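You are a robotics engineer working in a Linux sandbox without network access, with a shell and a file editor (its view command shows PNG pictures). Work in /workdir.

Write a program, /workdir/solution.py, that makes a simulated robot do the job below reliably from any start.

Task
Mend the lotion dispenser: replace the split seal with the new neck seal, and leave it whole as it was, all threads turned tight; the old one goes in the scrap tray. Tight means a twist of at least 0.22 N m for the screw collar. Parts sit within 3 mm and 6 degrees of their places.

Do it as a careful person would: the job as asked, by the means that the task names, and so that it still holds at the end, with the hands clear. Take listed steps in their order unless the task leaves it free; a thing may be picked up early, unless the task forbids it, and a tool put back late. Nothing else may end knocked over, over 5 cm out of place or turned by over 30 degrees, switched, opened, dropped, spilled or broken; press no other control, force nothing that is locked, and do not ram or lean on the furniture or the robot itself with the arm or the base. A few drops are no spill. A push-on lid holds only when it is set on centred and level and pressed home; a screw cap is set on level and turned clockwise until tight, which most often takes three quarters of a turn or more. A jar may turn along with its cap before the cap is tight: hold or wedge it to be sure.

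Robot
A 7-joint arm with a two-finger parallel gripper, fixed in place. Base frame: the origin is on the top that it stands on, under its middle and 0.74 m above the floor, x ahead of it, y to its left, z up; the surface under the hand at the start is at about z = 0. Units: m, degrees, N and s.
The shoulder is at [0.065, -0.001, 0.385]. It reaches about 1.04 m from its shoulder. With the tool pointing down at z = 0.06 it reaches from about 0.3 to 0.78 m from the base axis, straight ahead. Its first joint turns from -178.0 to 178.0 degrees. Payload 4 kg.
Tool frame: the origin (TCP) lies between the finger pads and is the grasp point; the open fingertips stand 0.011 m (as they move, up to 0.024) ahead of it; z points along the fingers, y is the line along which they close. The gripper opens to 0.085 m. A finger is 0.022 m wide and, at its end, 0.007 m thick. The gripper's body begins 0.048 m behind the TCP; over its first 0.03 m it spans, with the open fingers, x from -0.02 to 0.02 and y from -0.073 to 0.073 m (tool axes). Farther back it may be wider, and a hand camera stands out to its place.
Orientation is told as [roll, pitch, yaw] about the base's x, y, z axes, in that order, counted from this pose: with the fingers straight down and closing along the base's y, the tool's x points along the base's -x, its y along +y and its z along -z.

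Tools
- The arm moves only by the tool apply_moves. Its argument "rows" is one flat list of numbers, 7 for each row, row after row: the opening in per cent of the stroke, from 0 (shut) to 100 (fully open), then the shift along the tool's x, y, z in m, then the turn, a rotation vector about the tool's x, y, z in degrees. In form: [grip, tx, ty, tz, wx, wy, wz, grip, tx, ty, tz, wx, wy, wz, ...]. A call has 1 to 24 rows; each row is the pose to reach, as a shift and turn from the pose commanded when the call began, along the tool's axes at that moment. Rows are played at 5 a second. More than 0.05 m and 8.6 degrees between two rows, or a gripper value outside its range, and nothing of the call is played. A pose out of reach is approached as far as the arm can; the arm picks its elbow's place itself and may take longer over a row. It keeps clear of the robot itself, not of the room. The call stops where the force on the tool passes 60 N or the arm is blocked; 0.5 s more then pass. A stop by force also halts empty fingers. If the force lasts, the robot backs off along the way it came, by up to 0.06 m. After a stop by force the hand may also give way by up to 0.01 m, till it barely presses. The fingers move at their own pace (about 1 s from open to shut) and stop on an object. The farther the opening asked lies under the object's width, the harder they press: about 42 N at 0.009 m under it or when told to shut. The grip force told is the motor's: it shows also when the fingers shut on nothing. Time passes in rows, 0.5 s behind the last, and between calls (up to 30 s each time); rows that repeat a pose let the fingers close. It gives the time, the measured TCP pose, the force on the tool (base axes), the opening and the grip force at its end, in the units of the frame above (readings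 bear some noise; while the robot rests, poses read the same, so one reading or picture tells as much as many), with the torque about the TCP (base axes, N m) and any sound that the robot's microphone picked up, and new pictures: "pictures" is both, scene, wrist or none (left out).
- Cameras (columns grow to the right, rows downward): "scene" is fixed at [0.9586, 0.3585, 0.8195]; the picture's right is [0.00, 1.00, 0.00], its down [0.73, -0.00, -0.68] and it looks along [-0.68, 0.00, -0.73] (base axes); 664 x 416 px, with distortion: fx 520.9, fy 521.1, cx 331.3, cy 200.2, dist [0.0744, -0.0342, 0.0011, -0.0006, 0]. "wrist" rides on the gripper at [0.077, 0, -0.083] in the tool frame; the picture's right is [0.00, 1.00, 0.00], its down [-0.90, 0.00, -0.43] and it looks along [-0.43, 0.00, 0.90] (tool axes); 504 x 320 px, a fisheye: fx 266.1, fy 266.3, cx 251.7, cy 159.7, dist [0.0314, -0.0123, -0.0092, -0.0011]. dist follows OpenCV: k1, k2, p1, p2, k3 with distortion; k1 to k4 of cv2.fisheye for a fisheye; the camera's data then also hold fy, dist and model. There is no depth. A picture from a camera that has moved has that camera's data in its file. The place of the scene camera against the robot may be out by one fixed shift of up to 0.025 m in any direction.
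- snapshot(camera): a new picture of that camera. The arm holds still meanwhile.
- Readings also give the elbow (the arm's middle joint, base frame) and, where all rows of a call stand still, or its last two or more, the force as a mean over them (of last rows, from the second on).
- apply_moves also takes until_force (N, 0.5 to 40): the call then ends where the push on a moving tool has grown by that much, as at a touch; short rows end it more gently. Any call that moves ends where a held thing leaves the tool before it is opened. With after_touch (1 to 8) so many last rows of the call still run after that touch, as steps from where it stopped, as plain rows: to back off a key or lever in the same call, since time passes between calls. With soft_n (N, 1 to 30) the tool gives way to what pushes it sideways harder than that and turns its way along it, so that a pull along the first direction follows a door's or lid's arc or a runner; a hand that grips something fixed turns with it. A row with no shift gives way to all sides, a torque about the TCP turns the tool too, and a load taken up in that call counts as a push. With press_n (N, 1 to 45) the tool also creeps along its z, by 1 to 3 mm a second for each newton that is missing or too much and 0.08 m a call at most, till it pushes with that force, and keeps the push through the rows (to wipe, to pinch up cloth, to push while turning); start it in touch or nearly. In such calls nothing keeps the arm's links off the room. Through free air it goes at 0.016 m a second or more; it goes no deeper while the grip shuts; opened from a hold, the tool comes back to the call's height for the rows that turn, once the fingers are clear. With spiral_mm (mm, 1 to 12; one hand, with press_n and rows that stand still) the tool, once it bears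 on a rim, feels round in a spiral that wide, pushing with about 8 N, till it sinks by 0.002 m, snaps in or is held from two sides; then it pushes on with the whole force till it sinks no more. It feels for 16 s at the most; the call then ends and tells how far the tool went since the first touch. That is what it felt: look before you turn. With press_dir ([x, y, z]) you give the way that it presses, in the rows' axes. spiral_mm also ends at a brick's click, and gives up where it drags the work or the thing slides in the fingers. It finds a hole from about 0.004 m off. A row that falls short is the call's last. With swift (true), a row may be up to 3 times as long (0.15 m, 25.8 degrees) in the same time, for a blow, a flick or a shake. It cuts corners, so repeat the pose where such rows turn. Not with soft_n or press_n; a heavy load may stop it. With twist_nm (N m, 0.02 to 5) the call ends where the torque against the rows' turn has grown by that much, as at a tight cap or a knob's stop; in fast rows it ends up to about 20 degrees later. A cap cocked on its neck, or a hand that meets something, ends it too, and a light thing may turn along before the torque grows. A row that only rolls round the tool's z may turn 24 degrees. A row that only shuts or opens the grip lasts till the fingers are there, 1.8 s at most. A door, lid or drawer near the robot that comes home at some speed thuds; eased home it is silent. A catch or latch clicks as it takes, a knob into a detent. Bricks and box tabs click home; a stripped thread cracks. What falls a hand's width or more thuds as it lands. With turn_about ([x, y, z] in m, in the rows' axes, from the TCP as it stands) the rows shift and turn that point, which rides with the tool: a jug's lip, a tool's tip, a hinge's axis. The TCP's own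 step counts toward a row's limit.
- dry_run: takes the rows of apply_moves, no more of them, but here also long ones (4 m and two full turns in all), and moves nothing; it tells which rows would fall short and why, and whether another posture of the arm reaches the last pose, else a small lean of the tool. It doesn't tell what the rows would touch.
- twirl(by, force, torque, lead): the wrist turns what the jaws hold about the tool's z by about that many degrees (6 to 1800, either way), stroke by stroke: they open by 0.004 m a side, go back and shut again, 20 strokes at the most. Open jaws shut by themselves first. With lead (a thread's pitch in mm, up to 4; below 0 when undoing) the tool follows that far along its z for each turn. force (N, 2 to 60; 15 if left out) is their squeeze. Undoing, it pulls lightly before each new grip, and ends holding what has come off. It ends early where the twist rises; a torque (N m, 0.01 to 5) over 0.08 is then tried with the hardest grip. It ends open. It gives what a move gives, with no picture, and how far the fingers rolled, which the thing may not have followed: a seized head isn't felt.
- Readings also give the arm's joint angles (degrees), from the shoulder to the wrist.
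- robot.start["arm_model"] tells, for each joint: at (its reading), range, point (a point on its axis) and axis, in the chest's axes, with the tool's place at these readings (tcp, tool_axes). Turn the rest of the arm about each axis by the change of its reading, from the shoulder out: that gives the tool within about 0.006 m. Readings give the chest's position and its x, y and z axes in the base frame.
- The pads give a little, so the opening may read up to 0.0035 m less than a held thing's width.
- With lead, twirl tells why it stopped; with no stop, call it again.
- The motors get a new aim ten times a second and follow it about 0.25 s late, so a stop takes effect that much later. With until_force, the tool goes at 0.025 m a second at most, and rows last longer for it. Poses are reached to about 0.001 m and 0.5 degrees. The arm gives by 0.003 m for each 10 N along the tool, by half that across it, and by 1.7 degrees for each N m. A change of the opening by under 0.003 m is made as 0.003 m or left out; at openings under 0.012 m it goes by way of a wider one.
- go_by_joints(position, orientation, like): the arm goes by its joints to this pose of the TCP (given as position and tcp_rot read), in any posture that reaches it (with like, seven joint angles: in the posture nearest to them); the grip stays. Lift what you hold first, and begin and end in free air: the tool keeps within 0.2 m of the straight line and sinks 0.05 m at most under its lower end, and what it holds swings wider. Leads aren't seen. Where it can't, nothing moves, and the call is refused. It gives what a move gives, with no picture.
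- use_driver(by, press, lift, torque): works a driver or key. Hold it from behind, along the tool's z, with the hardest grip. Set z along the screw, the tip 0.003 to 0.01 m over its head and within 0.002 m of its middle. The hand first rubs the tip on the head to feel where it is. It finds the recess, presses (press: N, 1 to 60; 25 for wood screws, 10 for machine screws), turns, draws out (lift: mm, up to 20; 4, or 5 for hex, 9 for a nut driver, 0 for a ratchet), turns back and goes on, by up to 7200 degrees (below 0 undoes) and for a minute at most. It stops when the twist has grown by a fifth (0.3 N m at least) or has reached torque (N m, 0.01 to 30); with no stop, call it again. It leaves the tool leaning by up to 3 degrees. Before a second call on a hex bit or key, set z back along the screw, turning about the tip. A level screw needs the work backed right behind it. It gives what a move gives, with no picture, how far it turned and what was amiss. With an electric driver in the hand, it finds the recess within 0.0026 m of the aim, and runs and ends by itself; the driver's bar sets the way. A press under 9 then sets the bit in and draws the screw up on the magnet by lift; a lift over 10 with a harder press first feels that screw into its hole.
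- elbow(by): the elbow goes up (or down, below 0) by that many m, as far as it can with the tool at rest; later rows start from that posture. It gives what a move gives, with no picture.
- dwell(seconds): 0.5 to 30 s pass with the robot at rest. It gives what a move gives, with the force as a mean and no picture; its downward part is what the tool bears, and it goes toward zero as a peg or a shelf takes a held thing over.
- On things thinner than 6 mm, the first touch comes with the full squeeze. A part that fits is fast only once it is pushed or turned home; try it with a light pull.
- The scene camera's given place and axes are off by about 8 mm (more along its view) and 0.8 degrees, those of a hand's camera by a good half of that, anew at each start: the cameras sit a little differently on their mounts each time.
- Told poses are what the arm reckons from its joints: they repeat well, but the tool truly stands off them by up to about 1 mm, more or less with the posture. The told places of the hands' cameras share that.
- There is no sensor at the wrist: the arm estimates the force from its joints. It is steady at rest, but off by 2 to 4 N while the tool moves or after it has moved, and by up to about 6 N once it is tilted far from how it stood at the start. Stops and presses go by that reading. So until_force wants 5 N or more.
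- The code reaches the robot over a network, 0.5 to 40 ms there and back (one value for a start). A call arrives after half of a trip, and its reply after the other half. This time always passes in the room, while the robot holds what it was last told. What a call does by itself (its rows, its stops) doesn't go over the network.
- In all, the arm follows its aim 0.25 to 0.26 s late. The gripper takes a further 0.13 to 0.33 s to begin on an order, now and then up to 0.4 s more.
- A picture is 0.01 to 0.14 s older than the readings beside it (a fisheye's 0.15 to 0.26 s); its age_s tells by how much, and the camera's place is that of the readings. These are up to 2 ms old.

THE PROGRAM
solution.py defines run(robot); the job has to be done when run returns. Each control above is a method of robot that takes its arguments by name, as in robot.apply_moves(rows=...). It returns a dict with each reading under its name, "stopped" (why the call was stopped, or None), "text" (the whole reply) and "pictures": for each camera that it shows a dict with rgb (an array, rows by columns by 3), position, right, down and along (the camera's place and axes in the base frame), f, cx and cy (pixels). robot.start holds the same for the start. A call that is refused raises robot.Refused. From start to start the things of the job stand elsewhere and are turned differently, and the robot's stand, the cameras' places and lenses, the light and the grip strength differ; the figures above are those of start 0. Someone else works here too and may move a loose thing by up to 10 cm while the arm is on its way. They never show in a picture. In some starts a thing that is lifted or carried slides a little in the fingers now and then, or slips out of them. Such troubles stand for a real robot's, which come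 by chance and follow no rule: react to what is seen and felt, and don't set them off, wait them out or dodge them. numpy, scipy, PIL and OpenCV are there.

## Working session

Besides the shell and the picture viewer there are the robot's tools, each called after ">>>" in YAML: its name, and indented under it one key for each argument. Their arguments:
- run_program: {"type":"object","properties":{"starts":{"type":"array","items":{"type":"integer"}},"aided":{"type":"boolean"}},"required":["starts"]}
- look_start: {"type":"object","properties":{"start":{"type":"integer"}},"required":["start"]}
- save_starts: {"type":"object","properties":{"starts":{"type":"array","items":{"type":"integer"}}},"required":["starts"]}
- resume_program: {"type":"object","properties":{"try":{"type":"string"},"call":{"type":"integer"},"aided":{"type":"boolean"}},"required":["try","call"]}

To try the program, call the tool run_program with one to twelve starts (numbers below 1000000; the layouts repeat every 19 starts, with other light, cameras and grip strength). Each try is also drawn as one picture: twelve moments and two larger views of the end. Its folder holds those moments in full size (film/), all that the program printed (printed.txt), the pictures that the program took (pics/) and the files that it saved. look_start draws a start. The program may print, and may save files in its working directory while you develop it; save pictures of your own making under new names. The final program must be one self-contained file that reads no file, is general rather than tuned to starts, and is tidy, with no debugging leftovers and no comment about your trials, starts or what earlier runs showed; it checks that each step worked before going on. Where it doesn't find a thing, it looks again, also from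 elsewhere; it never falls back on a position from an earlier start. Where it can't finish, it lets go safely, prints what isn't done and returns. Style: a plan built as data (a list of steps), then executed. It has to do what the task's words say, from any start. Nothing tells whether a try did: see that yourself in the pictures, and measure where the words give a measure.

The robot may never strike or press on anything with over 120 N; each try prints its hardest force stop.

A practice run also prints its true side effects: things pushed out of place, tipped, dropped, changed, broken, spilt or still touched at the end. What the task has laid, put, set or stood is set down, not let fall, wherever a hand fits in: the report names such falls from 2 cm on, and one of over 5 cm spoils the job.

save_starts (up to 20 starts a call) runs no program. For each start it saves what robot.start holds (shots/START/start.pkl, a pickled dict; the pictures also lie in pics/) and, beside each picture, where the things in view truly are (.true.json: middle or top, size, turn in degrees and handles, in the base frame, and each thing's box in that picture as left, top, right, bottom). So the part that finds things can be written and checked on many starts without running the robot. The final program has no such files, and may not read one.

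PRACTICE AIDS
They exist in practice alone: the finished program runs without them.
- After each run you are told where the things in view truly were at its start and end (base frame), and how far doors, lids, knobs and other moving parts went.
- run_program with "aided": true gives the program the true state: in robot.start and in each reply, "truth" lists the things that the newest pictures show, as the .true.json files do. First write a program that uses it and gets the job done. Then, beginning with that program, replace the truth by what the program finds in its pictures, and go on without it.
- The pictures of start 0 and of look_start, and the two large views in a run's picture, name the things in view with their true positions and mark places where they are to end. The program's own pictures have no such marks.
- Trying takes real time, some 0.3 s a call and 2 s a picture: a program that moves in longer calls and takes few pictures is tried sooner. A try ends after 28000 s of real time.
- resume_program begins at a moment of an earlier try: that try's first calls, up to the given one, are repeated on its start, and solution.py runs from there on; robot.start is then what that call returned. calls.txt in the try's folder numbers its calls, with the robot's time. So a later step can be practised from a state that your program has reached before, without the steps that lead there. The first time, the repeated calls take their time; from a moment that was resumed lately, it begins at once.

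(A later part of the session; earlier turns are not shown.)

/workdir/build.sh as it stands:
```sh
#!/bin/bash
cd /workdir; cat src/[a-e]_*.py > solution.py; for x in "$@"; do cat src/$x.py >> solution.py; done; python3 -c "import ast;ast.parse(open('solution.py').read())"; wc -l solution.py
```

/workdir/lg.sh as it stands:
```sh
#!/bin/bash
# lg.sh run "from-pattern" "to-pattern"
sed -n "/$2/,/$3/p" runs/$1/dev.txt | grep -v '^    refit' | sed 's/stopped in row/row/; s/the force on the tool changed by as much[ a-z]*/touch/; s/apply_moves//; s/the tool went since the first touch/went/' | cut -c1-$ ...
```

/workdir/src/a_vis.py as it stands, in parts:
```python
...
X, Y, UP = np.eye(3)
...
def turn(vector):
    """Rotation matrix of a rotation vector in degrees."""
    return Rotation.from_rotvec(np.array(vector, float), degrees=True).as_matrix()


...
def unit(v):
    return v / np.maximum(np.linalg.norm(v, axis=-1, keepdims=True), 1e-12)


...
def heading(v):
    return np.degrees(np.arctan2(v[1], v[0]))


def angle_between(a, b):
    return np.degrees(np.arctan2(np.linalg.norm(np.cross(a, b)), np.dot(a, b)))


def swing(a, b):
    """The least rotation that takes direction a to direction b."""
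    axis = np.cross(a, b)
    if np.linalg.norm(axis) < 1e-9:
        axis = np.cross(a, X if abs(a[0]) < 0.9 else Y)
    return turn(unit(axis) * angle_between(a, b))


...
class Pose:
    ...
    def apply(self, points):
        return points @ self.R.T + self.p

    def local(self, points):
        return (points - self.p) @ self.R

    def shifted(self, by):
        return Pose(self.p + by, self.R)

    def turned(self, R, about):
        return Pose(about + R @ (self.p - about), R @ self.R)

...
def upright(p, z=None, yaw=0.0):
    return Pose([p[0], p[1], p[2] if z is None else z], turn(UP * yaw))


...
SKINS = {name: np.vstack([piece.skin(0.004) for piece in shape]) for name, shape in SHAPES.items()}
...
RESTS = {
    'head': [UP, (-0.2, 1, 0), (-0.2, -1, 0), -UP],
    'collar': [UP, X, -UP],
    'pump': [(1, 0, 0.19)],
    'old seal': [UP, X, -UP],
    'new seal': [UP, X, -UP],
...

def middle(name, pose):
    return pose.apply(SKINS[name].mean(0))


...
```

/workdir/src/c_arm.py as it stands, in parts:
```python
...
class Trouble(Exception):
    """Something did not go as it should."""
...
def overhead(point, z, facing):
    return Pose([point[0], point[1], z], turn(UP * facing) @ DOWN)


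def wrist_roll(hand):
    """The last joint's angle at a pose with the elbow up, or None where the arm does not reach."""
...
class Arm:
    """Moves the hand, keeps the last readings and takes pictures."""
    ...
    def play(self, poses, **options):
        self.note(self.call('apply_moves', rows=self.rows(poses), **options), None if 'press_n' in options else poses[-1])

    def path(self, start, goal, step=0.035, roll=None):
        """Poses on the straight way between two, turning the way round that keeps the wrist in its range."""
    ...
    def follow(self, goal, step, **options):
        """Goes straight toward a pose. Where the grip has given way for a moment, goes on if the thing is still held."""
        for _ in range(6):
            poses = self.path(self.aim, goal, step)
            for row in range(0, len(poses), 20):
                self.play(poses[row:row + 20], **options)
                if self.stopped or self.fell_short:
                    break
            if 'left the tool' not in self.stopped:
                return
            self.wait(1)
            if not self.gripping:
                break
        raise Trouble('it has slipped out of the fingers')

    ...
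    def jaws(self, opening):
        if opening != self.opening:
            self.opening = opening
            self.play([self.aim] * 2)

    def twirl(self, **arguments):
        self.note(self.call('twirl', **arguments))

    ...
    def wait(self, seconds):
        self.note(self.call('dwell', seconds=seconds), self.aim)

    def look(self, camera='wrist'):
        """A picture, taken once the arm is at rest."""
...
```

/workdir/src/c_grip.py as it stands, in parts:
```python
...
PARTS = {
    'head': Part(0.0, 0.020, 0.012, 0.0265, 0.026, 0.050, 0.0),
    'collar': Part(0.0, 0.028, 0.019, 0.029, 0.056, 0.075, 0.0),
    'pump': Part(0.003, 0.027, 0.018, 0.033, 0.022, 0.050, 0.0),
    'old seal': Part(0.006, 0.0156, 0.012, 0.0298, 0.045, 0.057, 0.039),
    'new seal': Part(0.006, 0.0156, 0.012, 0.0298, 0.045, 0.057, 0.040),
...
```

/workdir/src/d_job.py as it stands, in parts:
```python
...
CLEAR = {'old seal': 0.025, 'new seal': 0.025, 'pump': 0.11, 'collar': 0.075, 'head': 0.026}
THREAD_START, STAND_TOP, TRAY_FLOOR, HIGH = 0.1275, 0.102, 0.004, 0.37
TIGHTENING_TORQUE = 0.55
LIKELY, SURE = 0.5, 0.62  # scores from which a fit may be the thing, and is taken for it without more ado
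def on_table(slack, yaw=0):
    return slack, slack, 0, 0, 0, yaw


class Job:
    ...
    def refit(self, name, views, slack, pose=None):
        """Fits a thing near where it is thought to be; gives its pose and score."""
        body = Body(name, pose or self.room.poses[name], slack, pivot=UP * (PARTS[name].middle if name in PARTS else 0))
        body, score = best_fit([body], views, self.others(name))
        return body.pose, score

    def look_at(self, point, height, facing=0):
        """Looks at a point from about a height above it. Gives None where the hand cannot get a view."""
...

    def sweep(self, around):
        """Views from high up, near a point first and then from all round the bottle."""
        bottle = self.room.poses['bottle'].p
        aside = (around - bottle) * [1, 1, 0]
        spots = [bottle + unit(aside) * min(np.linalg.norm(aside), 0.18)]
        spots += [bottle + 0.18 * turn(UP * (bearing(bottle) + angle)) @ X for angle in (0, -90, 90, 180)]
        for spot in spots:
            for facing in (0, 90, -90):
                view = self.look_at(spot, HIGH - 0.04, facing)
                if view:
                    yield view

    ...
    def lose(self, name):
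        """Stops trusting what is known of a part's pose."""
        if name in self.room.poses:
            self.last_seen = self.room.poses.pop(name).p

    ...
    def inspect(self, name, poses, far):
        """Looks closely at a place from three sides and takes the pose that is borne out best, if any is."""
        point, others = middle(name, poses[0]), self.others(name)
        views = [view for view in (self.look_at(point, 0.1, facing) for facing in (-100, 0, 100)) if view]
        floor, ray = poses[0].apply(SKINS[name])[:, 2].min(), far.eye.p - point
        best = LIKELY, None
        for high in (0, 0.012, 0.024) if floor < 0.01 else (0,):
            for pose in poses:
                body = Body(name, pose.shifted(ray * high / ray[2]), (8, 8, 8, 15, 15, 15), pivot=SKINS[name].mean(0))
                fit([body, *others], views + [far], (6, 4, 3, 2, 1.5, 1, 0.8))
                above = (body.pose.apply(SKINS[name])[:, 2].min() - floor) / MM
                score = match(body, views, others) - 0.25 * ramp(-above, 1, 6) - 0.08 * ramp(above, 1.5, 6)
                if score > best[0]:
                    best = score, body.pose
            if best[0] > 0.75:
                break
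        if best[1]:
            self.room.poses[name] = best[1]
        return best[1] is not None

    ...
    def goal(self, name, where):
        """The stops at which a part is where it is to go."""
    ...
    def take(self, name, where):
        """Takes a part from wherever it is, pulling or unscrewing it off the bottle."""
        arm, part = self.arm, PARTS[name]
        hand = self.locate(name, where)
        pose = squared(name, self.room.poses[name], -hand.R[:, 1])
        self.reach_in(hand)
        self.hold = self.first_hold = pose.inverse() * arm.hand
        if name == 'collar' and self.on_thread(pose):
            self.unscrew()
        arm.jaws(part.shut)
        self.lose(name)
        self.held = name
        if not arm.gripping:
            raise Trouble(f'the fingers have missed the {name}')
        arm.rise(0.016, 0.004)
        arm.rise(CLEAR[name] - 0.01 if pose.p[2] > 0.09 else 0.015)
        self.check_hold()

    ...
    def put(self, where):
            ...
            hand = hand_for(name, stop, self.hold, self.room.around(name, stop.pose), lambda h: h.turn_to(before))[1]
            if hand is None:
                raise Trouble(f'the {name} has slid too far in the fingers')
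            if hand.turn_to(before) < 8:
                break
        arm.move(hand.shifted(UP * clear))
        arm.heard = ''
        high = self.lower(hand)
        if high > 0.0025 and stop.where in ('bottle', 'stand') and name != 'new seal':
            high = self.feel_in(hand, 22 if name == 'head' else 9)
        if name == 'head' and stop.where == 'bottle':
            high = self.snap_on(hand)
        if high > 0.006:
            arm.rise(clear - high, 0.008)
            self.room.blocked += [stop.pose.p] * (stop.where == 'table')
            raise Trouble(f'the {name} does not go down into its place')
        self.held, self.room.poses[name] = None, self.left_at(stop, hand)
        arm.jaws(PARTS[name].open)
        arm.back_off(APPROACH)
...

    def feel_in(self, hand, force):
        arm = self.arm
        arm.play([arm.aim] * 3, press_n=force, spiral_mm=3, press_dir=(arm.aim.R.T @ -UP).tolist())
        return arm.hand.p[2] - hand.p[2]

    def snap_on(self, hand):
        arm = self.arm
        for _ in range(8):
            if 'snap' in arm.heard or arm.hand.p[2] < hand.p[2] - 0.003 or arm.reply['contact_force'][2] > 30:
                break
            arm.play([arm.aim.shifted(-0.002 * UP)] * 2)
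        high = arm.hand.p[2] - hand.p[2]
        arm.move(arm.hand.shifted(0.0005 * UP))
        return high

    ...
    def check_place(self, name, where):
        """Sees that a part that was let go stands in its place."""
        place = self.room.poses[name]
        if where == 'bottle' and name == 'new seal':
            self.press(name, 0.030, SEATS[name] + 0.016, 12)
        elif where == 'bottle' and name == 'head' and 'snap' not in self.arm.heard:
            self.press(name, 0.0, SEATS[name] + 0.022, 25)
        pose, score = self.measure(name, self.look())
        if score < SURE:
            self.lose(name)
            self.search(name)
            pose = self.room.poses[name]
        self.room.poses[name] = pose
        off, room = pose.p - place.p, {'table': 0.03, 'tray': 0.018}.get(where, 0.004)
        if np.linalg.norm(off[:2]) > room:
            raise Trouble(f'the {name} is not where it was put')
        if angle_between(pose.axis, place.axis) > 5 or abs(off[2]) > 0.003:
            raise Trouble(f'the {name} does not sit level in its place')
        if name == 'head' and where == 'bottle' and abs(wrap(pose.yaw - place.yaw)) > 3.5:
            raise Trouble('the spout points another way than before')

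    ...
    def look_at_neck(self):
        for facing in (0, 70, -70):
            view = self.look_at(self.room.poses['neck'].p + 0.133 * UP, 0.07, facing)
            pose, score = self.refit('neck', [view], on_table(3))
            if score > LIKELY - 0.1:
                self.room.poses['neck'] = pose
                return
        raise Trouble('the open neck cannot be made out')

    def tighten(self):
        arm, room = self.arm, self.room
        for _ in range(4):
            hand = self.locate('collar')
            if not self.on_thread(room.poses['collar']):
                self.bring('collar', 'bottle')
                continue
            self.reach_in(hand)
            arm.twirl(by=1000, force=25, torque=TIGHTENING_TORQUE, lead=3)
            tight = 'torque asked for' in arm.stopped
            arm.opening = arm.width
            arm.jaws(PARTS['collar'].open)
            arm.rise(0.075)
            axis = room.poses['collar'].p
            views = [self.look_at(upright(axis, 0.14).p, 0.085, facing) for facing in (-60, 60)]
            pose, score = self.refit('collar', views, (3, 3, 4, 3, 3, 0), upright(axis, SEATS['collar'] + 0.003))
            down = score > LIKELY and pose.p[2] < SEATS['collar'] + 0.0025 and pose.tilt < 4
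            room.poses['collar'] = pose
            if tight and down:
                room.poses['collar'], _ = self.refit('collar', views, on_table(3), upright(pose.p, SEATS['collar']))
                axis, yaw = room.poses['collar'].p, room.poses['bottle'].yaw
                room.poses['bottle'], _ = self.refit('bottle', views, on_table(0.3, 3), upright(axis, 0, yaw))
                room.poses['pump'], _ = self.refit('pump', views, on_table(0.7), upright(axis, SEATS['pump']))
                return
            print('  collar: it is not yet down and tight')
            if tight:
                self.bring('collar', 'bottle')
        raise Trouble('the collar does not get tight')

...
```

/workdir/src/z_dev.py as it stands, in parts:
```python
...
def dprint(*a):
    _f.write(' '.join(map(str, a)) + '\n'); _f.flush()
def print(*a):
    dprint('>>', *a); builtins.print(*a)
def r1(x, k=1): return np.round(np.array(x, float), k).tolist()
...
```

```bash
cd /workdir && ./lg.sh 020_start104 "== put the split" "== look" 220; ./lg.sh 020_start103 "== fit the" "== put the pump" 220; sed -n 100,112p runs/020_start104/calls.txt | cut -c1-400; ls runs/020_start104 runs | head -80
```

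```text
== put the split seal in the scrap tray #100 t=195.3
    choose_grip old seal lean 15U roll -0 at [168.0, 533.0, 156.0]
    measure [20] old seal 0.96 [168.9, 536.1, 127.0] 
    choose_grip old seal lean 15U roll 0 at [168.0, 532.0, 156.0]
    #108 208.6  row 2: the held thing left the tool; the commande {} [0.1677, 0.5309, 0.1565] [-1.9, 0.6, 1.9] 0.0428
    #109 210.1  row 4: the held thing left the tool; the commande {} [0.1679, 0.5311, 0.1731] [-2.9, -0.8, -1.5] 0.0387
>>   old seal: it has slipped out of the fingers
    recover #113 held None [165.0, 520.0, 216.0]
    inspect [24] #128 old seal True [168.8, 537.1, 126.8] tilt 1 
    choose_grip old seal lean 15U roll 2 at [168.0, 533.0, 156.0]
    measure [25] old seal 0.97 [168.8, 536.8, 126.8] 
    choose_grip old seal lean 15U roll 2 at [168.0, 532.0, 156.0]
    check_hold [26] old seal in hand [-2.9, 0.1, 29.0] [-0.1, 13.8, -0.1] sc 0.86 w 0.04 f 3.5 
    choose_stop tray tilt 0 lean 14U roll -0 at [427.0, 659.0, 33.0]
    choose_stop tray tilt 0 lean 14U roll -0 at [424.0, 660.0, 33.0]
    check_hold [28] old seal in hand [-3.1, 0.3, 29.1] [-0.4, 13.9, -0.0] sc 0.78 w 0.04 f 3.8 
    lower 0.6
    measure [29] old seal 0.87 [424.9, 664.5, 4.0] 
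== look at the open neck #154 t=272.0
== fit the new seal #126 t=230.5
    choose_grip new seal lean 0D roll 0 at [544.0, -24.0, 30.0]
    measure [24] new seal 0.98 [543.6, -21.9, 0.0] 
    choose_grip new seal lean 0D roll -0 at [544.0, -22.0, 30.0]
    #133 240.6  row 2: the held thing left the tool; the commande {} [0.5436, -0.0218, 0.0293] [-0.6, 1.3, -0.6] 0.0412
    #134 241.6  row 4: the held thing left the tool; the commande {} [0.5433, -0.022, 0.0434] [-1.3, 0.9, -1.4] 0.0404
>>   new seal: it has slipped out of the fingers
    recover #138 held None [542.0, -22.0, 89.0]
    inspect [28] #154 new seal True [544.0, -22.3, 0.2] tilt 1 
    choose_grip new seal lean 1D roll 2 at [544.0, -23.0, 30.0]
    measure [29] new seal 0.99 [543.9, -22.3, 0.2] 
    choose_grip new seal lean 1D roll 2 at [544.0, -23.0, 30.0]
    #162 284.7  row 2: the held thing left the tool; the commande {} [0.5436, -0.0225, 0.03] [-0.6, 1.1, 0.6] 0.0416
    #163 285.9  row 4: the held thing left the tool; the commande {} [0.5437, -0.0225, 0.0462] [-2.0, 1.1, 0.0] 0.042
>>   new seal: it has slipped out of the fingers
    recover #167 held None [543.0, -23.0, 92.0]
    inspect [33] #182 new seal True [543.3, -22.4, -0.0] tilt 1 
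    choose_grip new seal lean 1U roll 2 at [543.0, -23.0, 30.0]
    measure [34] new seal 0.00 [543.8, -22.1, -0.0] 
    inspect [38] #203 new seal True [532.2, 60.7, -0.3] tilt 1 
    choose_grip new seal lean 1D roll 3 at [532.0, 60.0, 29.0]
    measure [39] new seal 0.98 [531.6, 60.6, -0.3] 
    choose_grip new seal lean 1D roll 3 at [532.0, 60.0, 29.0]
    check_hold [40] new seal in hand [1.4, 0.6, 27.3] [0.5, -0.5, -0.3] sc 0.93 w 0.0408 f 3.0 
    choose_stop bottle tilt 0 lean 1D roll 1 at [400.0, 109.0, 154.0]
    check_hold [41] new seal in hand [1.2, 0.3, 27.0] [0.3, -0.9, -0.3] sc 0.89 w 0.0408 f 2.4 
    #222 368.4  row 7: the held thing left the tool; the commande {} [0.4002, 0.1096, 0.1555] [0.1, 0.4, 0.3] 0.0408
    #224 371.1  row 2: touch{} [0.4004, 0.1097, 0.1555] [0.3, 0.5, -0.2] 0.0408
    lower 1.5
    #229 380.2  row 19: touch{} [0.4013, 0.1099, 0.1667] [-0.5, 0.7, 1.6] 0.0296
    measure [42] new seal 0.98 [400.4, 109.1, 127.0] 
== put the pump back #233 t=383.9
100 195.3 s snapshot
101 198.5 s apply_moves
102 199.2 s apply_moves
103 200.9 s apply_moves
104 201.9 s dwell
105 201.9 s snapshot
106 204.4 s apply_moves
107 206.7 s apply_moves
108 208.6 s apply_moves
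109 210.1 s apply_moves
110 211.7 s dwell
111 215.2 s dwell
112 216.4 s apply_moves
runs:
002_start4
003_start4
004_start4
005_start4
006_start4
007_start4
008_start4
009_start4
010_start4
011_start4
012_start4
013_start4
014_start2
014_start8
015_start8
016_start0
016_start1
016_start12
016_start13
016_start2
016_start3
016_start5
016_start6
016_start7
016_start9
017_start4
017_start5
018_start1
018_start10
018_start12
018_start14
018_start3
018_start9
019_start0
020_start100
020_start101
020_start102
020_start103
020_start104
020_start105
020_start106
020_start107

runs/020_start104:
calls.txt
dev.txt
film
film.png
log.pkl
pics
printed.txt
solution.py
```

```bash
cd /workdir && cat > src/y_exp.py <<'EOF'


def run(robot):
    arm = Arm(robot)
    def show(tag):
        r = arm.reply
        print(tag, r['t'], r['position'], r['width'], r['grip_force'], r['contact_force'], r.get('stopped'))
    arm.opening = 0.057
    show('start')
    arm.jaws(0.039); show('shut')
    print(arm.reply['text'])
    for i in range(3):
        arm.wait(0.5); show('wait')
    arm.play(arm.path(arm.aim, arm.aim.shifted(0.016*UP), 0.004)); show('lift')
    print(arm.reply['text'])
    arm.wait(1); show('wait')
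    arm.play(arm.path(arm.aim, arm.aim.shifted(0.016*UP), 0.004)); show('lift')
    arm.look()
EOF
./build.sh y_exp
```

```text
1565 solution.py
```

>>> resume_program:
  try: "020_start104"
  call: 106

```text
start 104: the program ran to its end; ended at 214 s after 9 calls; force stops 0; side effects: none; picture: runs/021_start104/film.png
truly, at the start (base frame, m): neck seal middle [0.285, 0.628, 0.008], turned -98.0 degrees; lotion pump middle [0.17, 0.537, 0.12], turned 45.0 degrees; screw collar middle [0.17, 0.537, 0.135], turned 45.0 degrees; pump head middle [0.184, 0.551, 0.189], turned 45.0 degrees; scrap top [0.428, 0.663, 0.004], turned 71.0 degrees
truly, at the end (base frame, m): neck seal middle [0.285, 0.628, 0.008], turned -98.0 degrees; lotion pump middle [0.055, 0.424, 0.079], turned 57.0 degrees; screw collar middle [-0.02, 0.559, 0.014], turned -115.0 degrees; pump head middle [0.303, 0.424, 0.011], turned 61.0 degrees; split seal middle [0.169, 0.537, 0.135], turned 45.0 degrees; scrap top [0.428, 0.663, 0.004], turned 71.0 degrees; bulk lotion bottle middle [0.17, 0.537, 0.069], turned 45.0 degrees; scrap tray middle [0.428, 0.663, 0.011], turned 71.0 degrees; dispenser leaflet middle [0.156, 0.939, 0.133], turned 51.0 degrees
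start 204.4 [0.1655, 0.52, 0.1993] 0.0573 0.0 [0.4, 2.9, 0.9] None
shut 205.7 [0.1655, 0.52, 0.1992] 0.0391 0.1 [-0.9, 3.6, 1.9] None
t: 205.7
position: [0.1655, 0.52, 0.1992]
tcp_rot: [0.0, 15.0, -101.4]
contact_force: [-0.9, 3.6, 1.9]
mean force: [-0.75, 3.49, 1.62]
torque: [-0.59, -0.15, 0.06]
width: 0.0391
grip_force: 0.1
joint angles: [72.5, 35.2, -8.7, 102.9, 10.9, 27.6, -9.4]
elbow: [0.1381, 0.229, 0.7288]
joints allow a turn about the tool's z of: [220.0, -230.0]
chest position: [-0.0001, 0.0, 0.3848]
chest axes: [[1.0, 0.0, 0.0], [0.0, 1.0, 0.0], [0.0, 0.0, 1.0]]
wait 206.7 [0.1655, 0.52, 0.1993] 0.0391 0.1 [-0.8, 3.6, 1.8] None
wait 207.7 [0.1655, 0.52, 0.1993] 0.0391 0.0 [-0.8, 3.6, 1.9] None
wait 208.7 [0.1655, 0.52, 0.1993] 0.0391 0.0 [-0.8, 3.7, 1.7] None
lift 210.0 [0.1656, 0.5197, 0.2159] 0.0391 0.1 [-2.8, 0.0, 0.9] None
t: 210.0
position: [0.1656, 0.5197, 0.2159]
tcp_rot: [0.0, 15.1, -101.4]
contact_force: [-2.8, 0.0, 0.9]
torque: [0.02, -0.51, -0.03]
width: 0.0391
grip_force: 0.1
joint angles: [72.0, 33.5, -9.3, 102.1, 10.5, 30.1, -8.9]
elbow: [0.137, 0.218, 0.7359]
joints allow a turn about the tool's z of: [220.0, -230.0]
chest position: [-0.0001, 0.0, 0.3848]
chest axes: [[1.0, 0.0, 0.0], [0.0, 1.0, 0.0], [0.0, 0.0, 1.0]]
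wait 211.5 [0.1655, 0.5196, 0.2155] 0.0391 0.0 [-2.7, 0.0, 0.9] None
lift 213.0 [0.1662, 0.5197, 0.232] 0.0391 0.1 [-1.4, -0.6, -1.1] None
```

>>> resume_program:
  try: "020_start104"
  call: 107

```text
start 104: the program ran to its end; ended at 217 s after 9 calls; force stops 0; side effects: lp seal old is still touched; picture: runs/022_start104/film.png
truly, at the start (base frame, m): neck seal middle [0.285, 0.628, 0.008], turned -98.0 degrees; lotion pump middle [0.17, 0.537, 0.12], turned 45.0 degrees; screw collar middle [0.17, 0.537, 0.135], turned 45.0 degrees; pump head middle [0.184, 0.551, 0.189], turned 45.0 degrees; scrap top [0.428, 0.663, 0.004], turned 71.0 degrees
truly, at the end (base frame, m): neck seal middle [0.285, 0.628, 0.008], turned -98.0 degrees; lotion pump middle [0.055, 0.424, 0.079], turned 57.0 degrees; screw collar middle [-0.02, 0.559, 0.014], turned -115.0 degrees; pump head middle [0.303, 0.424, 0.011], turned 61.0 degrees; split seal middle [0.169, 0.538, 0.167], turned 45.0 degrees; scrap top [0.428, 0.663, 0.004], turned 71.0 degrees; bulk lotion bottle middle [0.169, 0.537, 0.069], turned 45.0 degrees; scrap tray middle [0.428, 0.663, 0.011], turned 71.0 degrees; dispenser leaflet middle [0.156, 0.939, 0.133], turned 51.0 degrees
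start 206.7 [0.1678, 0.531, 0.156] 0.0573 0.0 [-2.4, 1.0, 0.6] None
shut 208.6 [0.1677, 0.531, 0.1565] 0.0425 10.0 [-2.0, 0.9, 1.7] stopped in row 2: the held thing left the tool; the commanded pose is now the measured one
t: 208.6
position: [0.1677, 0.531, 0.1565]
tcp_rot: [0.0, 15.0, -101.4]
contact_force: [-2.0, 0.9, 1.7]
mean force: [-1.77, 0.38, 1.23]
torque: [-0.06, -0.31, 0.25]
width: 0.0425
grip_force: 10.0
joint angles: [73.6, 40.6, -7.2, 102.4, 12.0, 22.6, -10.2]
elbow: [0.143, 0.261, 0.7049]
joints allow a turn about the tool's z of: [220.0, -230.0]
chest position: [-0.0001, 0.0, 0.3848]
chest axes: [[1.0, 0.0, 0.0], [0.0, 1.0, 0.0], [0.0, 0.0, 1.0]]
stopped in row 2: the held thing left the tool; the commanded pose is now the measured one
wait 209.6 [0.168, 0.5311, 0.1576] 0.0347 0.1 [-1.9, 1.6, 0.3] None
wait 210.6 [0.168, 0.5308, 0.1566] 0.04 3.8 [-1.5, -0.1, 0.9] None
wait 211.6 [0.168, 0.5308, 0.1566] 0.04 3.6 [-1.7, -0.2, 0.7] None
lift 213.1 [0.1678, 0.5309, 0.1726] 0.04 3.6 [-2.6, 0.4, -0.1] None
t: 213.1
position: [0.1678, 0.5309, 0.1726]
tcp_rot: [-0.1, 15.1, -101.4]
contact_force: [-2.6, 0.4, -0.1]
torque: [0.04, -0.49, 0.0]
width: 0.04
grip_force: 3.6
joint angles: [73.1, 38.9, -7.9, 101.9, 11.6, 24.7, -9.9]
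elbow: [0.1421, 0.2498, 0.7131]
joints allow a turn about the tool's z of: [220.0, -230.0]
chest position: [-0.0001, 0.0, 0.3848]
chest axes: [[1.0, 0.0, 0.0], [0.0, 1.0, 0.0], [0.0, 0.0, 1.0]]
wait 214.6 [0.1677, 0.5308, 0.1724] 0.04 3.8 [-2.4, 0.5, 0.0] None
lift 215.9 [0.1676, 0.5312, 0.1886] 0.04 4.2 [-2.7, 1.6, -0.2] None
```

```bash
cd /workdir && for s in 100 101 102 103 104 105 106 107; do echo "--- $s"; ./lg.sh 020_start$s "== press the" "cpu" 200 | grep -A12 "lower" | grep -v choose | tail -12; done
```

```text
--- 100
    lower 7.1
    #241 458.9   {'went': [0.0001, -0.0012, -0.0015]} [0.2397, 0.4642, 0.2089] [0.0, -2.8, 10.8] 0.026
    feel_in 4.7
    #244 461.6   {'heard': 'snap'} [0.2401, 0.4643, 0.2042] [0.5, -4.1, 14.4] 0.026
    snap_on -0.0
    measure [45] head 0.89 [240.3, 465.0, 178.0] 
>> The dispenser is mended.
cpu 28 calls 251
--- 101
    lower 8.0
    #277 546.9  row 3: it sank and bears again, or is held from t {'went': [-0.002, 0.0014, -0.0045], 'heard': 'snap'} [0.4473, 0.01, 0.2079] [0.1, -0.6, -7.8] 0.026
    feel_in 1.8
    snap_on 1.8
    measure [51] head 0.87 [447.3, 9.6, 178.0] 
>> The dispenser is mended.
cpu 38 calls 284
--- 102
    lower 9.6
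    #235 448.1  row 3: it sank and bears again, or is held from t {'went': [0.0002, -0.0001, -0.0082], 'heard': 'snap'} [0.4493, 0.059, 0.2037] [0.1, 2.1, 3.5] 0.026
    feel_in 0.5
    snap_on 0.5
    measure [42] head 0.73 [450.2, 59.3, 178.0] 
>> The dispenser is mended.
cpu 28 calls 242
--- 103
    lower 6.4
    #314 579.4  row 3: it sank and bears again, or is held from t {'went': [0.001, -0.0008, -0.0057], 'heard': 'snap'} [0.4013, 0.1085, 0.2043] [0.1, 0.9, 0.4] 0.026
    feel_in 0.6
    snap_on 0.6
    measure [57] head 0.83 [401.4, 108.7, 178.0] 
>> The dispenser is mended.
cpu 35 calls 321
--- 104
    lower 7.6
    #268 493.0  row 3: it sank and bears again, or is held from t {'went': [-0.0011, -0.0022, -0.0013]} [0.1669, 0.5345, 0.2085] [-2.1, -0.2, 4.7] 0.026
    feel_in 5.9
    #274 498.4   {'heard': 'snap'} [0.167, 0.5348, 0.2034] [-1.7, -4.4, 12.7] 0.026
    snap_on 0.8
    measure [49] head 0.82 [168.5, 535.3, 178.0] 
>> The dispenser is mended.
cpu 36 calls 281
--- 105
    lower 9.3
    #230 443.1  row 3: it sank and bears again, or is held from t {'went': [-0.0002, 0.0, -0.0088], 'heard': 'snap'} [0.4491, 0.1092, 0.2041] [0.0, 0.2, -1.3] 0.0261
    feel_in -0.3
    snap_on -0.3
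    measure [42] head 0.87 [449.8, 109.7, 178.0] 
>> The dispenser is mended.
cpu 28 calls 237
--- 106
    lower 6.5
    #269 497.3   {'went': [0.0005, 0.0006, -0.0015]} [0.5003, 0.161, 0.2089] [-1.9, -3.6, 6.5] 0.026
    feel_in 4.2
    #273 501.0   {'heard': 'snap'} [0.5006, 0.1609, 0.2043] [-3.5, -5.7, 14.4] 0.026
    snap_on -0.4
    measure [47] head 0.80 [500.8, 160.7, 178.0] 
>> The dispenser is mended.
cpu 31 calls 280
--- 107
    lower 10.7
    #256 479.2  row 3: it sank and bears again, or is held from t {'went': [0.0001, 0.0003, -0.0099], 'heard': 'snap'} [0.2394, 0.5362, 0.2031] [-0.5, 1.0, 0.6] 0.0255
    feel_in -0.5
    snap_on -0.5
    measure [48] head 0.81 [241.5, 537.0, 178.0] 
>> The dispenser is mended.
cpu 36 calls 263
```

```bash
cd /workdir && python3 - <<'EOF'
import re
p='src/c_arm.py'; s=open(p).read()
s=s.replace("""            self.wait(1)
            if not self.gripping:
                break
""","""            self.let_grip_steady()
            if not self.gripping:
                break
""")
s=s.replace("""    def twirl(self, **arguments):
""","""    def let_grip_steady(self):
        for _ in range(5):
            width, force = self.width, self.reply['grip_force']
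            self.wait(0.5)
            if abs(self.width - width) < 0.0004 and abs(self.reply['grip_force'] - force) < 1 + 0.1 * force:
                return

    def twirl(self, **arguments):
""")
open(p,'w').write(s)

p='src/d_job.py'; s=open(p).read()
s=s.replace("""        arm.jaws(part.shut)
        self.lose(name)
""","""        arm.jaws(part.shut)
        arm.let_grip_steady()
        self.lose(name)
""")
s=s.replace("""        if high > 0.0025 and stop.where in ('bottle', 'stand') and name != 'new seal':
            high = self.feel_in(hand, 22 if name == 'head' else 9)
""","""        if stop.where in ('bottle', 'stand') and high > ON_RIM.get(name, np.inf):
            high = self.feel_in(hand)
""")
s=s.replace("""    def feel_in(self, hand, force):
        arm = self.arm
        arm.play([arm.aim] * 3, press_n=force, spiral_mm=3,""","""    def feel_in(self, hand):
        \"\"\"Feels round for the opening while the held part bears on a rim.\"\"\"
        arm = self.arm
        arm.play([arm.aim] * 3, press_n=9, spiral_mm=3,""")
s=s.replace("""    def snap_on(self, hand):
        arm = self.arm
        for _ in range(8):""","""    def snap_on(self, hand):
        \"\"\"Pushes the held head straight down until it snaps onto its stem.\"\"\"
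        arm = self.arm
        for _ in range(10):""")
s=s.replace("""THREAD_START, STAND_TOP""","""ON_RIM = {'pump': 0.0025, 'collar': 0.0025, 'head': 0.0112}  # a part that bears higher than this has missed its way in
THREAD_START, STAND_TOP""")
s=s.replace("""        elif where == 'bottle' and name == 'head' and 'snap' not in self.arm.heard:""","""        elif where == 'bottle' and name == 'head':""")
s=s.replace("""        if best[1]:
            self.room.poses[name] = best[1]
""","""        if best[1]:
            self.room.poses[name] = at_rest(name, best[1], floor)
""")
s=s.replace("""        for facing in (0, 70, -70):
            view = self.look_at(self.room.poses['neck'].p + 0.133 * UP, 0.07, facing)
            pose, score = self.refit('neck', [view], on_table(3))
            if score > LIKELY - 0.1:
""","""        for facing in (0, 70, -70):
            pose, score = self.refit('neck', self.looks_at(self.room.poses['neck'].p + 0.133 * UP, 0.07, [facing]), on_table(3))
            if score > LIKELY - 0.1:
""")
s=s.replace("""    def sweep(self, around):""","""    def looks_at(self, point, height, facings):
        return [view for view in (self.look_at(point, height, facing) for facing in facings) if view]

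    def sweep(self, around):""")
s=s.replace("""        views = [view for view in (self.look_at(point, 0.1, facing) for facing in (-100, 0, 100)) if view]
""","""        views = self.looks_at(point, 0.1, (-100, 0, 100))
""")
s=s.replace("""[self.look_at(upright(axis, 0.14).p, 0.085, facing) for facing in (-60, 60)]""","""self.looks_at(upright(axis, 0.14).p, 0.085, (-60, 60))""")
open(p,'w').write(s)

p='src/a_vis.py'; s=open(p).read()
s=s.replace("""def middle(name, pose):""","""def at_rest(name, pose, floor):
    \"\"\"A measured pose, set exactly on the floor and level where it is nearly so.\"\"\"
    for up in RESTS[name]:
        if abs(up[2]) in (0, 1) and name != 'head' or abs(up[2]) == 1:
            wanted = up[2] * UP + unit(pose.axis * [1, 1, 0]) * (up[2] == 0)
            if angle_between(pose.axis, wanted) < 4:
                pose = pose.turned(swing(pose.axis, wanted), middle(name, pose))
    above = pose.apply(SKINS[name])[:, 2].min() - floor
    return pose.shifted(-above * UP) if abs(above) < 0.0015 else pose


def middle(name, pose):""")
s=s.replace("""        if abs(up[2]) in (0, 1) and name != 'head' or abs(up[2]) == 1:
            wanted = up[2] * UP + unit(pose.axis * [1, 1, 0]) * (up[2] == 0)
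            if angle_between(pose.axis, wanted) < 4:
                pose = pose.turned(swing(pose.axis, wanted), middle(name, pose))
""","""        wanted = up[2] * UP + np.hypot(*up[:2]) * unit(pose.axis * [1, 1, 0])
        if angle_between(pose.axis, wanted) < 4:
            pose = pose.turned(swing(pose.axis, unit(wanted)), middle(name, pose))
""")
open(p,'w').write(s)
EOF
cat src/y_drop.py; grep -h "check_hold" runs/020_start*/dev.txt | grep seal | sed 's/.*\] \(... seal\).* w /\1 /' | sort | uniq -c | head -40
```

```text
def drop_test(job, name):
    arm = job.arm
    rng = np.random.default_rng(int(abs(arm.robot.start['position'][0]) * 1e4) + len(name) * 7 + int(arm.robot.start['pictures']['scene']['rgb'].sum()) % 1000)
    b = job.room.poses['bottle']
    job.take(name, None)
    spot = b.apply(np.array([rng.uniform(-0.1, 0.12), rng.uniform(-0.2, -0.16), 0]))
    z = max(arm.aim.p[2], 0.1) + rng.uniform(0, 0.03)
    goal = overhead(spot, z, bearing(spot)); goal = goal.turned(turn(goal.R[:, 1] * rng.uniform(-25, 25)), goal.p)
    arm.rise(z - arm.aim.p[2]); arm.move(goal)
    d = turn(UP * rng.uniform(0, 360)) @ X * rng.uniform(0, 0.012)
    arm.opening = PARTS[name].width + 0.006; job.held = None
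    arm.play([goal.shifted(d * k) for k in range(1, 5)]); arm.jaws(0.085)
    arm.wait(3); arm.move(overhead(spot, 0.33, bearing(spot))); job.look(); arm.look('scene'); t = TRUTH.get(name)
    dprint('DROP', name, r1(b.local(np.array(t['centre'])), 3), t['tilt'], t['yaw'], t['size'], t['foot_top_z'], 'from', r1(b.local(spot), 2), round(z, 2))
    c = np.array(t['centre'])
    if c[2] > -0.01 and 0.3 < np.linalg.norm(c[:2]) < 0.75:
        for h, f in ((0.16, 0), (0.075, 0), (0.075, -90)):
            hand = overhead(c, h + max(c[2] - 0.02, 0), bearing(c) + f)
            if wrist_roll(hand) is not None and gap(hand, hand_points(0.085), job.room.obstacles())[0] > 0.005:
                job.travel(hand); job.look()
        dprint('  later', TRUTH[name]['centre'], TRUTH[name]['tilt'])
        arm.rise(0.2)
PLAN = [PLAN[0]] + [labelled('drop ' + n, drop_test, (n,)) for n in ('head', 'collar', 'pump', 'old seal', 'new seal')]
      1 new seal 0.0404 f 3.9 
      1 new seal 0.0404 f 4.0 
      1 new seal 0.0408 f 2.4 
      2 new seal 0.0408 f 3.0 
      1 new seal 0.0408 f 3.2 
      1 new seal 0.0408 f 3.4 
      1 new seal 0.0409 f 2.8 
      1 new seal 0.0409 f 3.2 
      1 new seal 0.0409 f 3.5 
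      1 new seal 0.0409 f 4.1 
      1 new seal 0.0411 f 3.0 
      1 new seal 0.0412 f 2.2 
      1 new seal 0.0412 f 3.1 
      1 new seal 0.0416 f 2.9 
      1 new seal 0.0416 f 3.0 
      1 old seal 0.0387 f 5.7 
      1 old seal 0.0387 f 6.4 
      1 old seal 0.0396 f 4.7 
      1 old seal 0.0396 f 5.2 
      1 old seal 0.0397 f 3.7 
      1 old seal 0.0397 f 4.6 
      1 old seal 0.04 f 3.5 
      1 old seal 0.04 f 3.8 
      1 old seal 0.04 f 4.1 
      1 old seal 0.04 f 4.2 
      1 old seal 0.04 f 4.3 
      1 old seal 0.04 f 4.7 
      1 old seal 0.04 f 5.2 
      1 old seal 0.0408 f 3.3 
      1 old seal 0.0408 f 3.4 
      1 old seal 0.0408 f 3.9 
      1 old seal 0.0408 f 4.0 
      1 old seal 0.0408 f 4.1 
```

```bash
cd /workdir && cat > src/y_inject.py <<'EOF'


INJECT = dict(p=0.4, tilt=35, only=None)
_travel = Job.travel
def travel(self, goal):
    arm = self.arm
    if 'rng' not in STATE:
        STATE['rng'] = np.random.default_rng(int(self.robot.start['pictures']['scene']['rgb'].astype(np.int64).sum())); STATE['seen'] = set()
    rng, key = STATE['rng'], STATE.get('step')
    if self.held and key not in STATE['seen']:
        STATE['seen'].add(key)
        if rng.random() < INJECT['p'] and (INJECT['only'] is None or self.held in INJECT['only']):
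            s = rng.uniform(0.15, 0.9)
            z = max(arm.aim.p[2], goal.p[2]) + (0.0 if self.held == 'pump' else 0.02)
            at = arm.aim.p + s * (goal.p - arm.aim.p)
            mid = overhead(at, z, heading(arm.aim.R[:, 0]))
            tilt = rng.uniform(-1, 1) * INJECT['tilt'] * (0.3 if self.held == 'pump' else 1)
            mid = mid.turned(turn(mid.R[:, 1] * tilt), mid.p)
            if wrist_roll(mid) is not None:
                _travel(self, mid)
                d = unit((goal.p - at) * [1, 1, 0]) * rng.uniform(0.002, 0.012)
                shut, arm.opening = arm.opening, PARTS[self.held].width + 0.005
                arm.play([mid.shifted(d * k) for k in range(1, 4)]); arm.wait(0.5); arm.jaws(shut); arm.wait(2); arm.look('scene')
                t = TRUTH.get(self.held, {})
                b = self.room.poses['bottle']
                dprint('INJECT', self.held, '#%d' % STATE['n'], 'from', r1(b.local(mid.p), 2), 'to', r1(b.local(np.array(t.get('centre', (0, 0, 0)))), 3), 'tilt', t.get('tilt'))
                raise Trouble('injected drop')
    _travel(self, goal)
Job.travel = travel
EOF
./build.sh z_dev y_inject
```

```text
1671 solution.py
```

>>> run_program:
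  starts: [200,201,202,203,204,205]
  aided: true

```text
start 200: the program ran to its end; ended at 666 s after 466 calls; force stops 0; side effects: none; picture: runs/023_start200/film.png
truly, at the start (base frame, m): neck seal middle [0.532, -0.077, 0.008], turned -34.0 degrees; lotion pump middle [0.45, 0.11, 0.12], turned 0.0 degrees; screw collar middle [0.45, 0.11, 0.135], turned 0.0 degrees; pump head middle [0.47, 0.11, 0.189], turned 0.0 degrees; scrap top [0.729, 0.106, 0.004], turned 23.0 degrees; bulk lotion bottle middle [0.45, 0.11, 0.069], turned 0.0 degrees; dispenser leaflet middle [0.673, 0.324, 0.133], turned -2.0 degrees
truly, at the end (base frame, m): neck seal middle [0.533, -0.081, 0.008], turned -33.0 degrees; lotion pump middle [0.449, 0.109, 0.12], turned 0.0 degrees; screw collar middle [0.45, 0.11, 0.135], turned 0.0 degrees; pump head middle [0.315, 0.291, 0.009], turned 18.0 degrees; scrap top [0.729, 0.106, 0.004], turned 23.0 degrees; bulk lotion bottle middle [0.45, 0.11, 0.069], turned 0.0 degrees
  head: injected drop
Stopped: the head did not get to the table. Not done: pull the head off; unscrew the collar; lift the pump into its stand; put the split seal in the scrap tray; look at the open neck; fit the new seal; put the pump back; set the collar on; turn the collar tight; press the head on.

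start 201: the program ran to its end; ended at 662 s after 391 calls; force stops 0; side effects: none; picture: runs/023_start201/film.png
truly, at the start (base frame, m): neck seal middle [0.623, 0.035, 0.008], turned -124.0 degrees; lotion pump middle [0.5, 0.16, 0.12], turned 0.0 degrees; screw collar middle [0.5, 0.16, 0.135], turned 0.0 degrees; pump head middle [0.52, 0.16, 0.189], turned 0.0 degrees; scrap top [0.735, 0.157, 0.004], turned -136.0 degrees; bulk lotion bottle middle [0.5, 0.16, 0.069], turned 0.0 degrees
truly, at the end (base frame, m): lotion pump middle [0.5, 0.16, 0.119], turned 3.0 degrees; screw collar middle [0.5, 0.16, 0.135], turned 135.0 degrees; pump head middle [0.52, 0.16, 0.189], turned 1.0 degrees; split seal middle [0.737, 0.157, 0.012], turned -38.0 degrees; scrap top [0.735, 0.157, 0.004], turned -136.0 degrees; bulk lotion bottle middle [0.5, 0.16, 0.069], turned 1.0 degrees; scrap tray middle [0.735, 0.157, 0.011], turned -136.0 degrees
  new seal: injected drop
The dispenser is mended.

start 202: the program ran to its end; ended at 602 s after 346 calls; force stops 0; side effects: none; picture: runs/023_start202/film.png
truly, at the start (base frame, m): neck seal middle [0.457, 0.565, 0.008], turned -15.0 degrees; lotion pump middle [0.24, 0.537, 0.12], turned 45.0 degrees; screw collar middle [0.24, 0.537, 0.135], turned 45.0 degrees; pump head middle [0.254, 0.551, 0.189], turned 45.0 degrees; scrap top [0.367, 0.662, 0.004], turned 37.0 degrees
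truly, at the end (base frame, m): lotion pump middle [0.241, 0.537, 0.119], turned 44.0 degrees; screw collar middle [0.241, 0.538, 0.135], turned 174.0 degrees; pump head middle [0.255, 0.551, 0.189], turned 44.0 degrees; split seal middle [0.367, 0.664, 0.012], turned 61.0 degrees; scrap top [0.367, 0.662, 0.004], turned 37.0 degrees; bulk lotion bottle middle [0.241, 0.538, 0.069], turned 44.0 degrees; scrap tray middle [0.367, 0.662, 0.011], turned 37.0 degrees; dispenser leaflet middle [0.224, 0.819, 0.133], turned 53.0 degrees
  old seal: the old seal has slid too far in the fingers
  new seal: the new seal is not in the fingers
The dispenser is mended.

start 203: the program ran to its end; ended at 845 s after 478 calls; force stops 0; side effects: lp seal old was dropped, not set down; pressed on leaflet ledge with the arm or base; picture: runs/023_start203/film.png
truly, at the start (base frame, m): neck seal middle [0.504, -0.105, 0.008], turned 111.0 degrees; lotion pump middle [0.45, 0.01, 0.12], turned 0.0 degrees; screw collar middle [0.45, 0.01, 0.135], turned 0.0 degrees; pump head middle [0.47, 0.01, 0.189], turned 0.0 degrees; scrap top [0.606, 0.025, 0.004], turned 77.0 degrees; bulk lotion bottle middle [0.45, 0.01, 0.069], turned 0.0 degrees; scrap tray middle [0.606, 0.025, 0.011], turned 77.0 degrees
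truly, at the end (base frame, m): lotion pump middle [0.45, 0.008, 0.119], turned -11.0 degrees; screw collar middle [0.45, 0.009, 0.135], turned 117.0 degrees; pump head middle [0.194, 0.214, 0.009], turned 89.0 degrees; split seal middle [0.605, 0.025, 0.012], turned 44.0 degrees; scrap top [0.605, 0.025, 0.004], turned 77.0 degrees; bulk lotion bottle middle [0.45, 0.009, 0.069], turned -1.0 degrees
  pump: injected drop
  old seal: injected drop
  pump: injected drop
  head: injected drop
  head: stopped in row 6: the arm was blocked (forearm on something outside); the commanded pose is now the measured one
  head: stopped in row 6: the arm was blocked (forearm on something outside); the commanded pose is now the measured one
  head: stopped in row 7: the arm was blocked (forearm on something outside); the commanded pose is now the measured one
  head: stopped in row 7: the arm was blocked (forearm on something outside); the commanded pose is now the measured one
  head: stopped in row 7: the arm was blocked (forearm on something outside); the commanded pose is now the measured one
  head: stopped in row 7: the arm was blocked (forearm on something outside); the commanded pose is now the measured one
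  head: stopped in row 7: the arm was blocked (forearm on something outside); the commanded pose is now the measured one
  head: stopped in row 7: the arm was blocked (forearm on something outside); the commanded pose is now the measured one
  head: stopped in row 7: the arm was blocked (forearm on something outside); the commanded pose is now the measured one
  head: stopped in row 7: the arm was blocked (forearm on something outside); the commanded pose is now the measured one
  head: stopped in row 7: the arm was blocked (forearm on something outside); the commanded pose is now the measured one
Stopped: the head did not get to the bottle. Not done: press the head on.

start 204: the program ran to its end; ended at 328 s after 167 calls; force stops 0; side effects: pressed on leaflet ledge with the arm or base; picture: runs/023_start204/film.png
truly, at the start (base frame, m): neck seal middle [0.574, -0.028, 0.008], turned -119.0 degrees; lotion pump middle [0.45, 0.06, 0.12], turned 0.0 degrees; screw collar middle [0.45, 0.06, 0.135], turned 0.0 degrees; pump head middle [0.47, 0.06, 0.189], turned 0.0 degrees; scrap top [0.683, 0.094, 0.004], turned 163.0 degrees; bulk lotion bottle middle [0.45, 0.06, 0.069], turned 0.0 degrees
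truly, at the end (base frame, m): neck seal middle [0.574, -0.028, 0.008], turned -119.0 degrees; lotion pump middle [0.265, -0.11, 0.017], turned 72.0 degrees; screw collar middle [0.424, 0.224, 0.014], turned -157.0 degrees; pump head middle [0.469, -0.106, 0.011], turned -14.0 degrees; split seal middle [0.45, 0.06, 0.135], turned 0.0 degrees; scrap top [0.683, 0.094, 0.004], turned 163.0 degrees; bulk lotion bottle middle [0.45, 0.06, 0.069], turned 0.0 degrees; scrap tray middle [0.683, 0.094, 0.011], turned 163.0 degrees
  pump: injected drop
  pump: stopped in row 6: the arm was blocked (upper arm on something outside); the commanded pose is now the measured one
  pump: stopped in row 3: the arm was blocked (upper arm on something outside); the commanded pose is now the measured one
  pump: stopped in row 2: the arm was blocked (upper arm on something outside); the commanded pose is now the measured one
  pump: stopped in row 3: the arm was blocked (upper arm on something outside); the commanded pose is now the measured one
  pump: stopped in row 2: the arm was blocked (upper arm on something outside); the commanded pose is now the measured one
  pump: stopped in row 2: the arm was blocked (upper arm on something outside); the commanded pose is now the measured one
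  pump: stopped in row 2: the arm was blocked (upper arm on something outside); the commanded pose is now the measured one
  pump: stopped in row 2: the arm was blocked (upper arm on something outside); the commanded pose is now the measured one
  pump: stopped in row 2: the arm was blocked (upper arm on something outside); the commanded pose is now the measured one
  pump: stopped in row 2: the arm was blocked (upper arm on something outside); the commanded pose is now the measured one
  pump: stopped in row 2: the arm was blocked (upper arm on something outside); the commanded pose is now the measured one
Stopped: the pump did not get to the stand. Not done: lift the pump into its stand; put the split seal in the scrap tray; look at the open neck; fit the new seal; put the pump back; set the collar on; turn the collar tight; press the head on.

start 205: the program ran to its end; ended at 593 s after 306 calls; force stops 0; side effects: pressed on leaflet ledge with the arm or base; picture: runs/023_start205/film.png
truly, at the start (base frame, m): neck seal middle [0.625, -0.01, 0.008], turned -2.0 degrees; lotion pump middle [0.45, 0.01, 0.12], turned 0.0 degrees; screw collar middle [0.45, 0.01, 0.135], turned 0.0 degrees; pump head middle [0.47, 0.01, 0.189], turned 0.0 degrees; scrap top [0.652, -0.134, 0.004], turned 18.0 degrees; bulk lotion bottle middle [0.45, 0.01, 0.069], turned 0.0 degrees; scrap tray middle [0.652, -0.134, 0.011], turned 18.0 degrees
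truly, at the end (base frame, m): neck seal middle [0.625, -0.01, 0.008], turned -2.0 degrees; lotion pump middle [0.142, -0.064, 0.017], turned -163.0 degrees; screw collar middle [0.42, 0.174, 0.014], turned 24.0 degrees; pump head middle [0.448, -0.184, 0.011], turned 98.0 degrees; split seal middle [0.45, 0.011, 0.135], turned 0.0 degrees; scrap top [0.652, -0.134, 0.004], turned 18.0 degrees; bulk lotion bottle middle [0.45, 0.01, 0.069], turned 0.0 degrees
  head: injected drop
  pump: injected drop
  pump: it has slipped out of the fingers
  pump: the fingers met something on the way in
  pump: the arm does not reach there
  pump: stopped in row 7: the arm was blocked (forearm on something outside); the commanded pose is now the measured one
  pump: stopped in row 2: the arm was blocked (forearm on something outside); the commanded pose is now the measured one
  pump: stopped in row 1: the arm was blocked (forearm on something outside); the commanded pose is now the measured one
  pump: stopped in row 2: the arm was blocked (forearm on something outside); the commanded pose is now the measured one
  pump: stopped in row 2: the arm was blocked (forearm on something outside); the commanded pose is now the measured one
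  pump: stopped in row 2: the arm was blocked (forearm on something outside); the commanded pose is now the measured one
  pump: stopped in row 2: the arm was blocked (forearm on something outside); the commanded pose is now the measured one
  pump: stopped in row 2: the arm was blocked (upper arm on something outside); the commanded pose is now the measured one
Stopped: the pump did not get to the stand. Not done: lift the pump into its stand; put the split seal in the scrap tray; look at the open neck; fit the new seal; put the pump back; set the collar on; turn the collar tight; press the head on.
```

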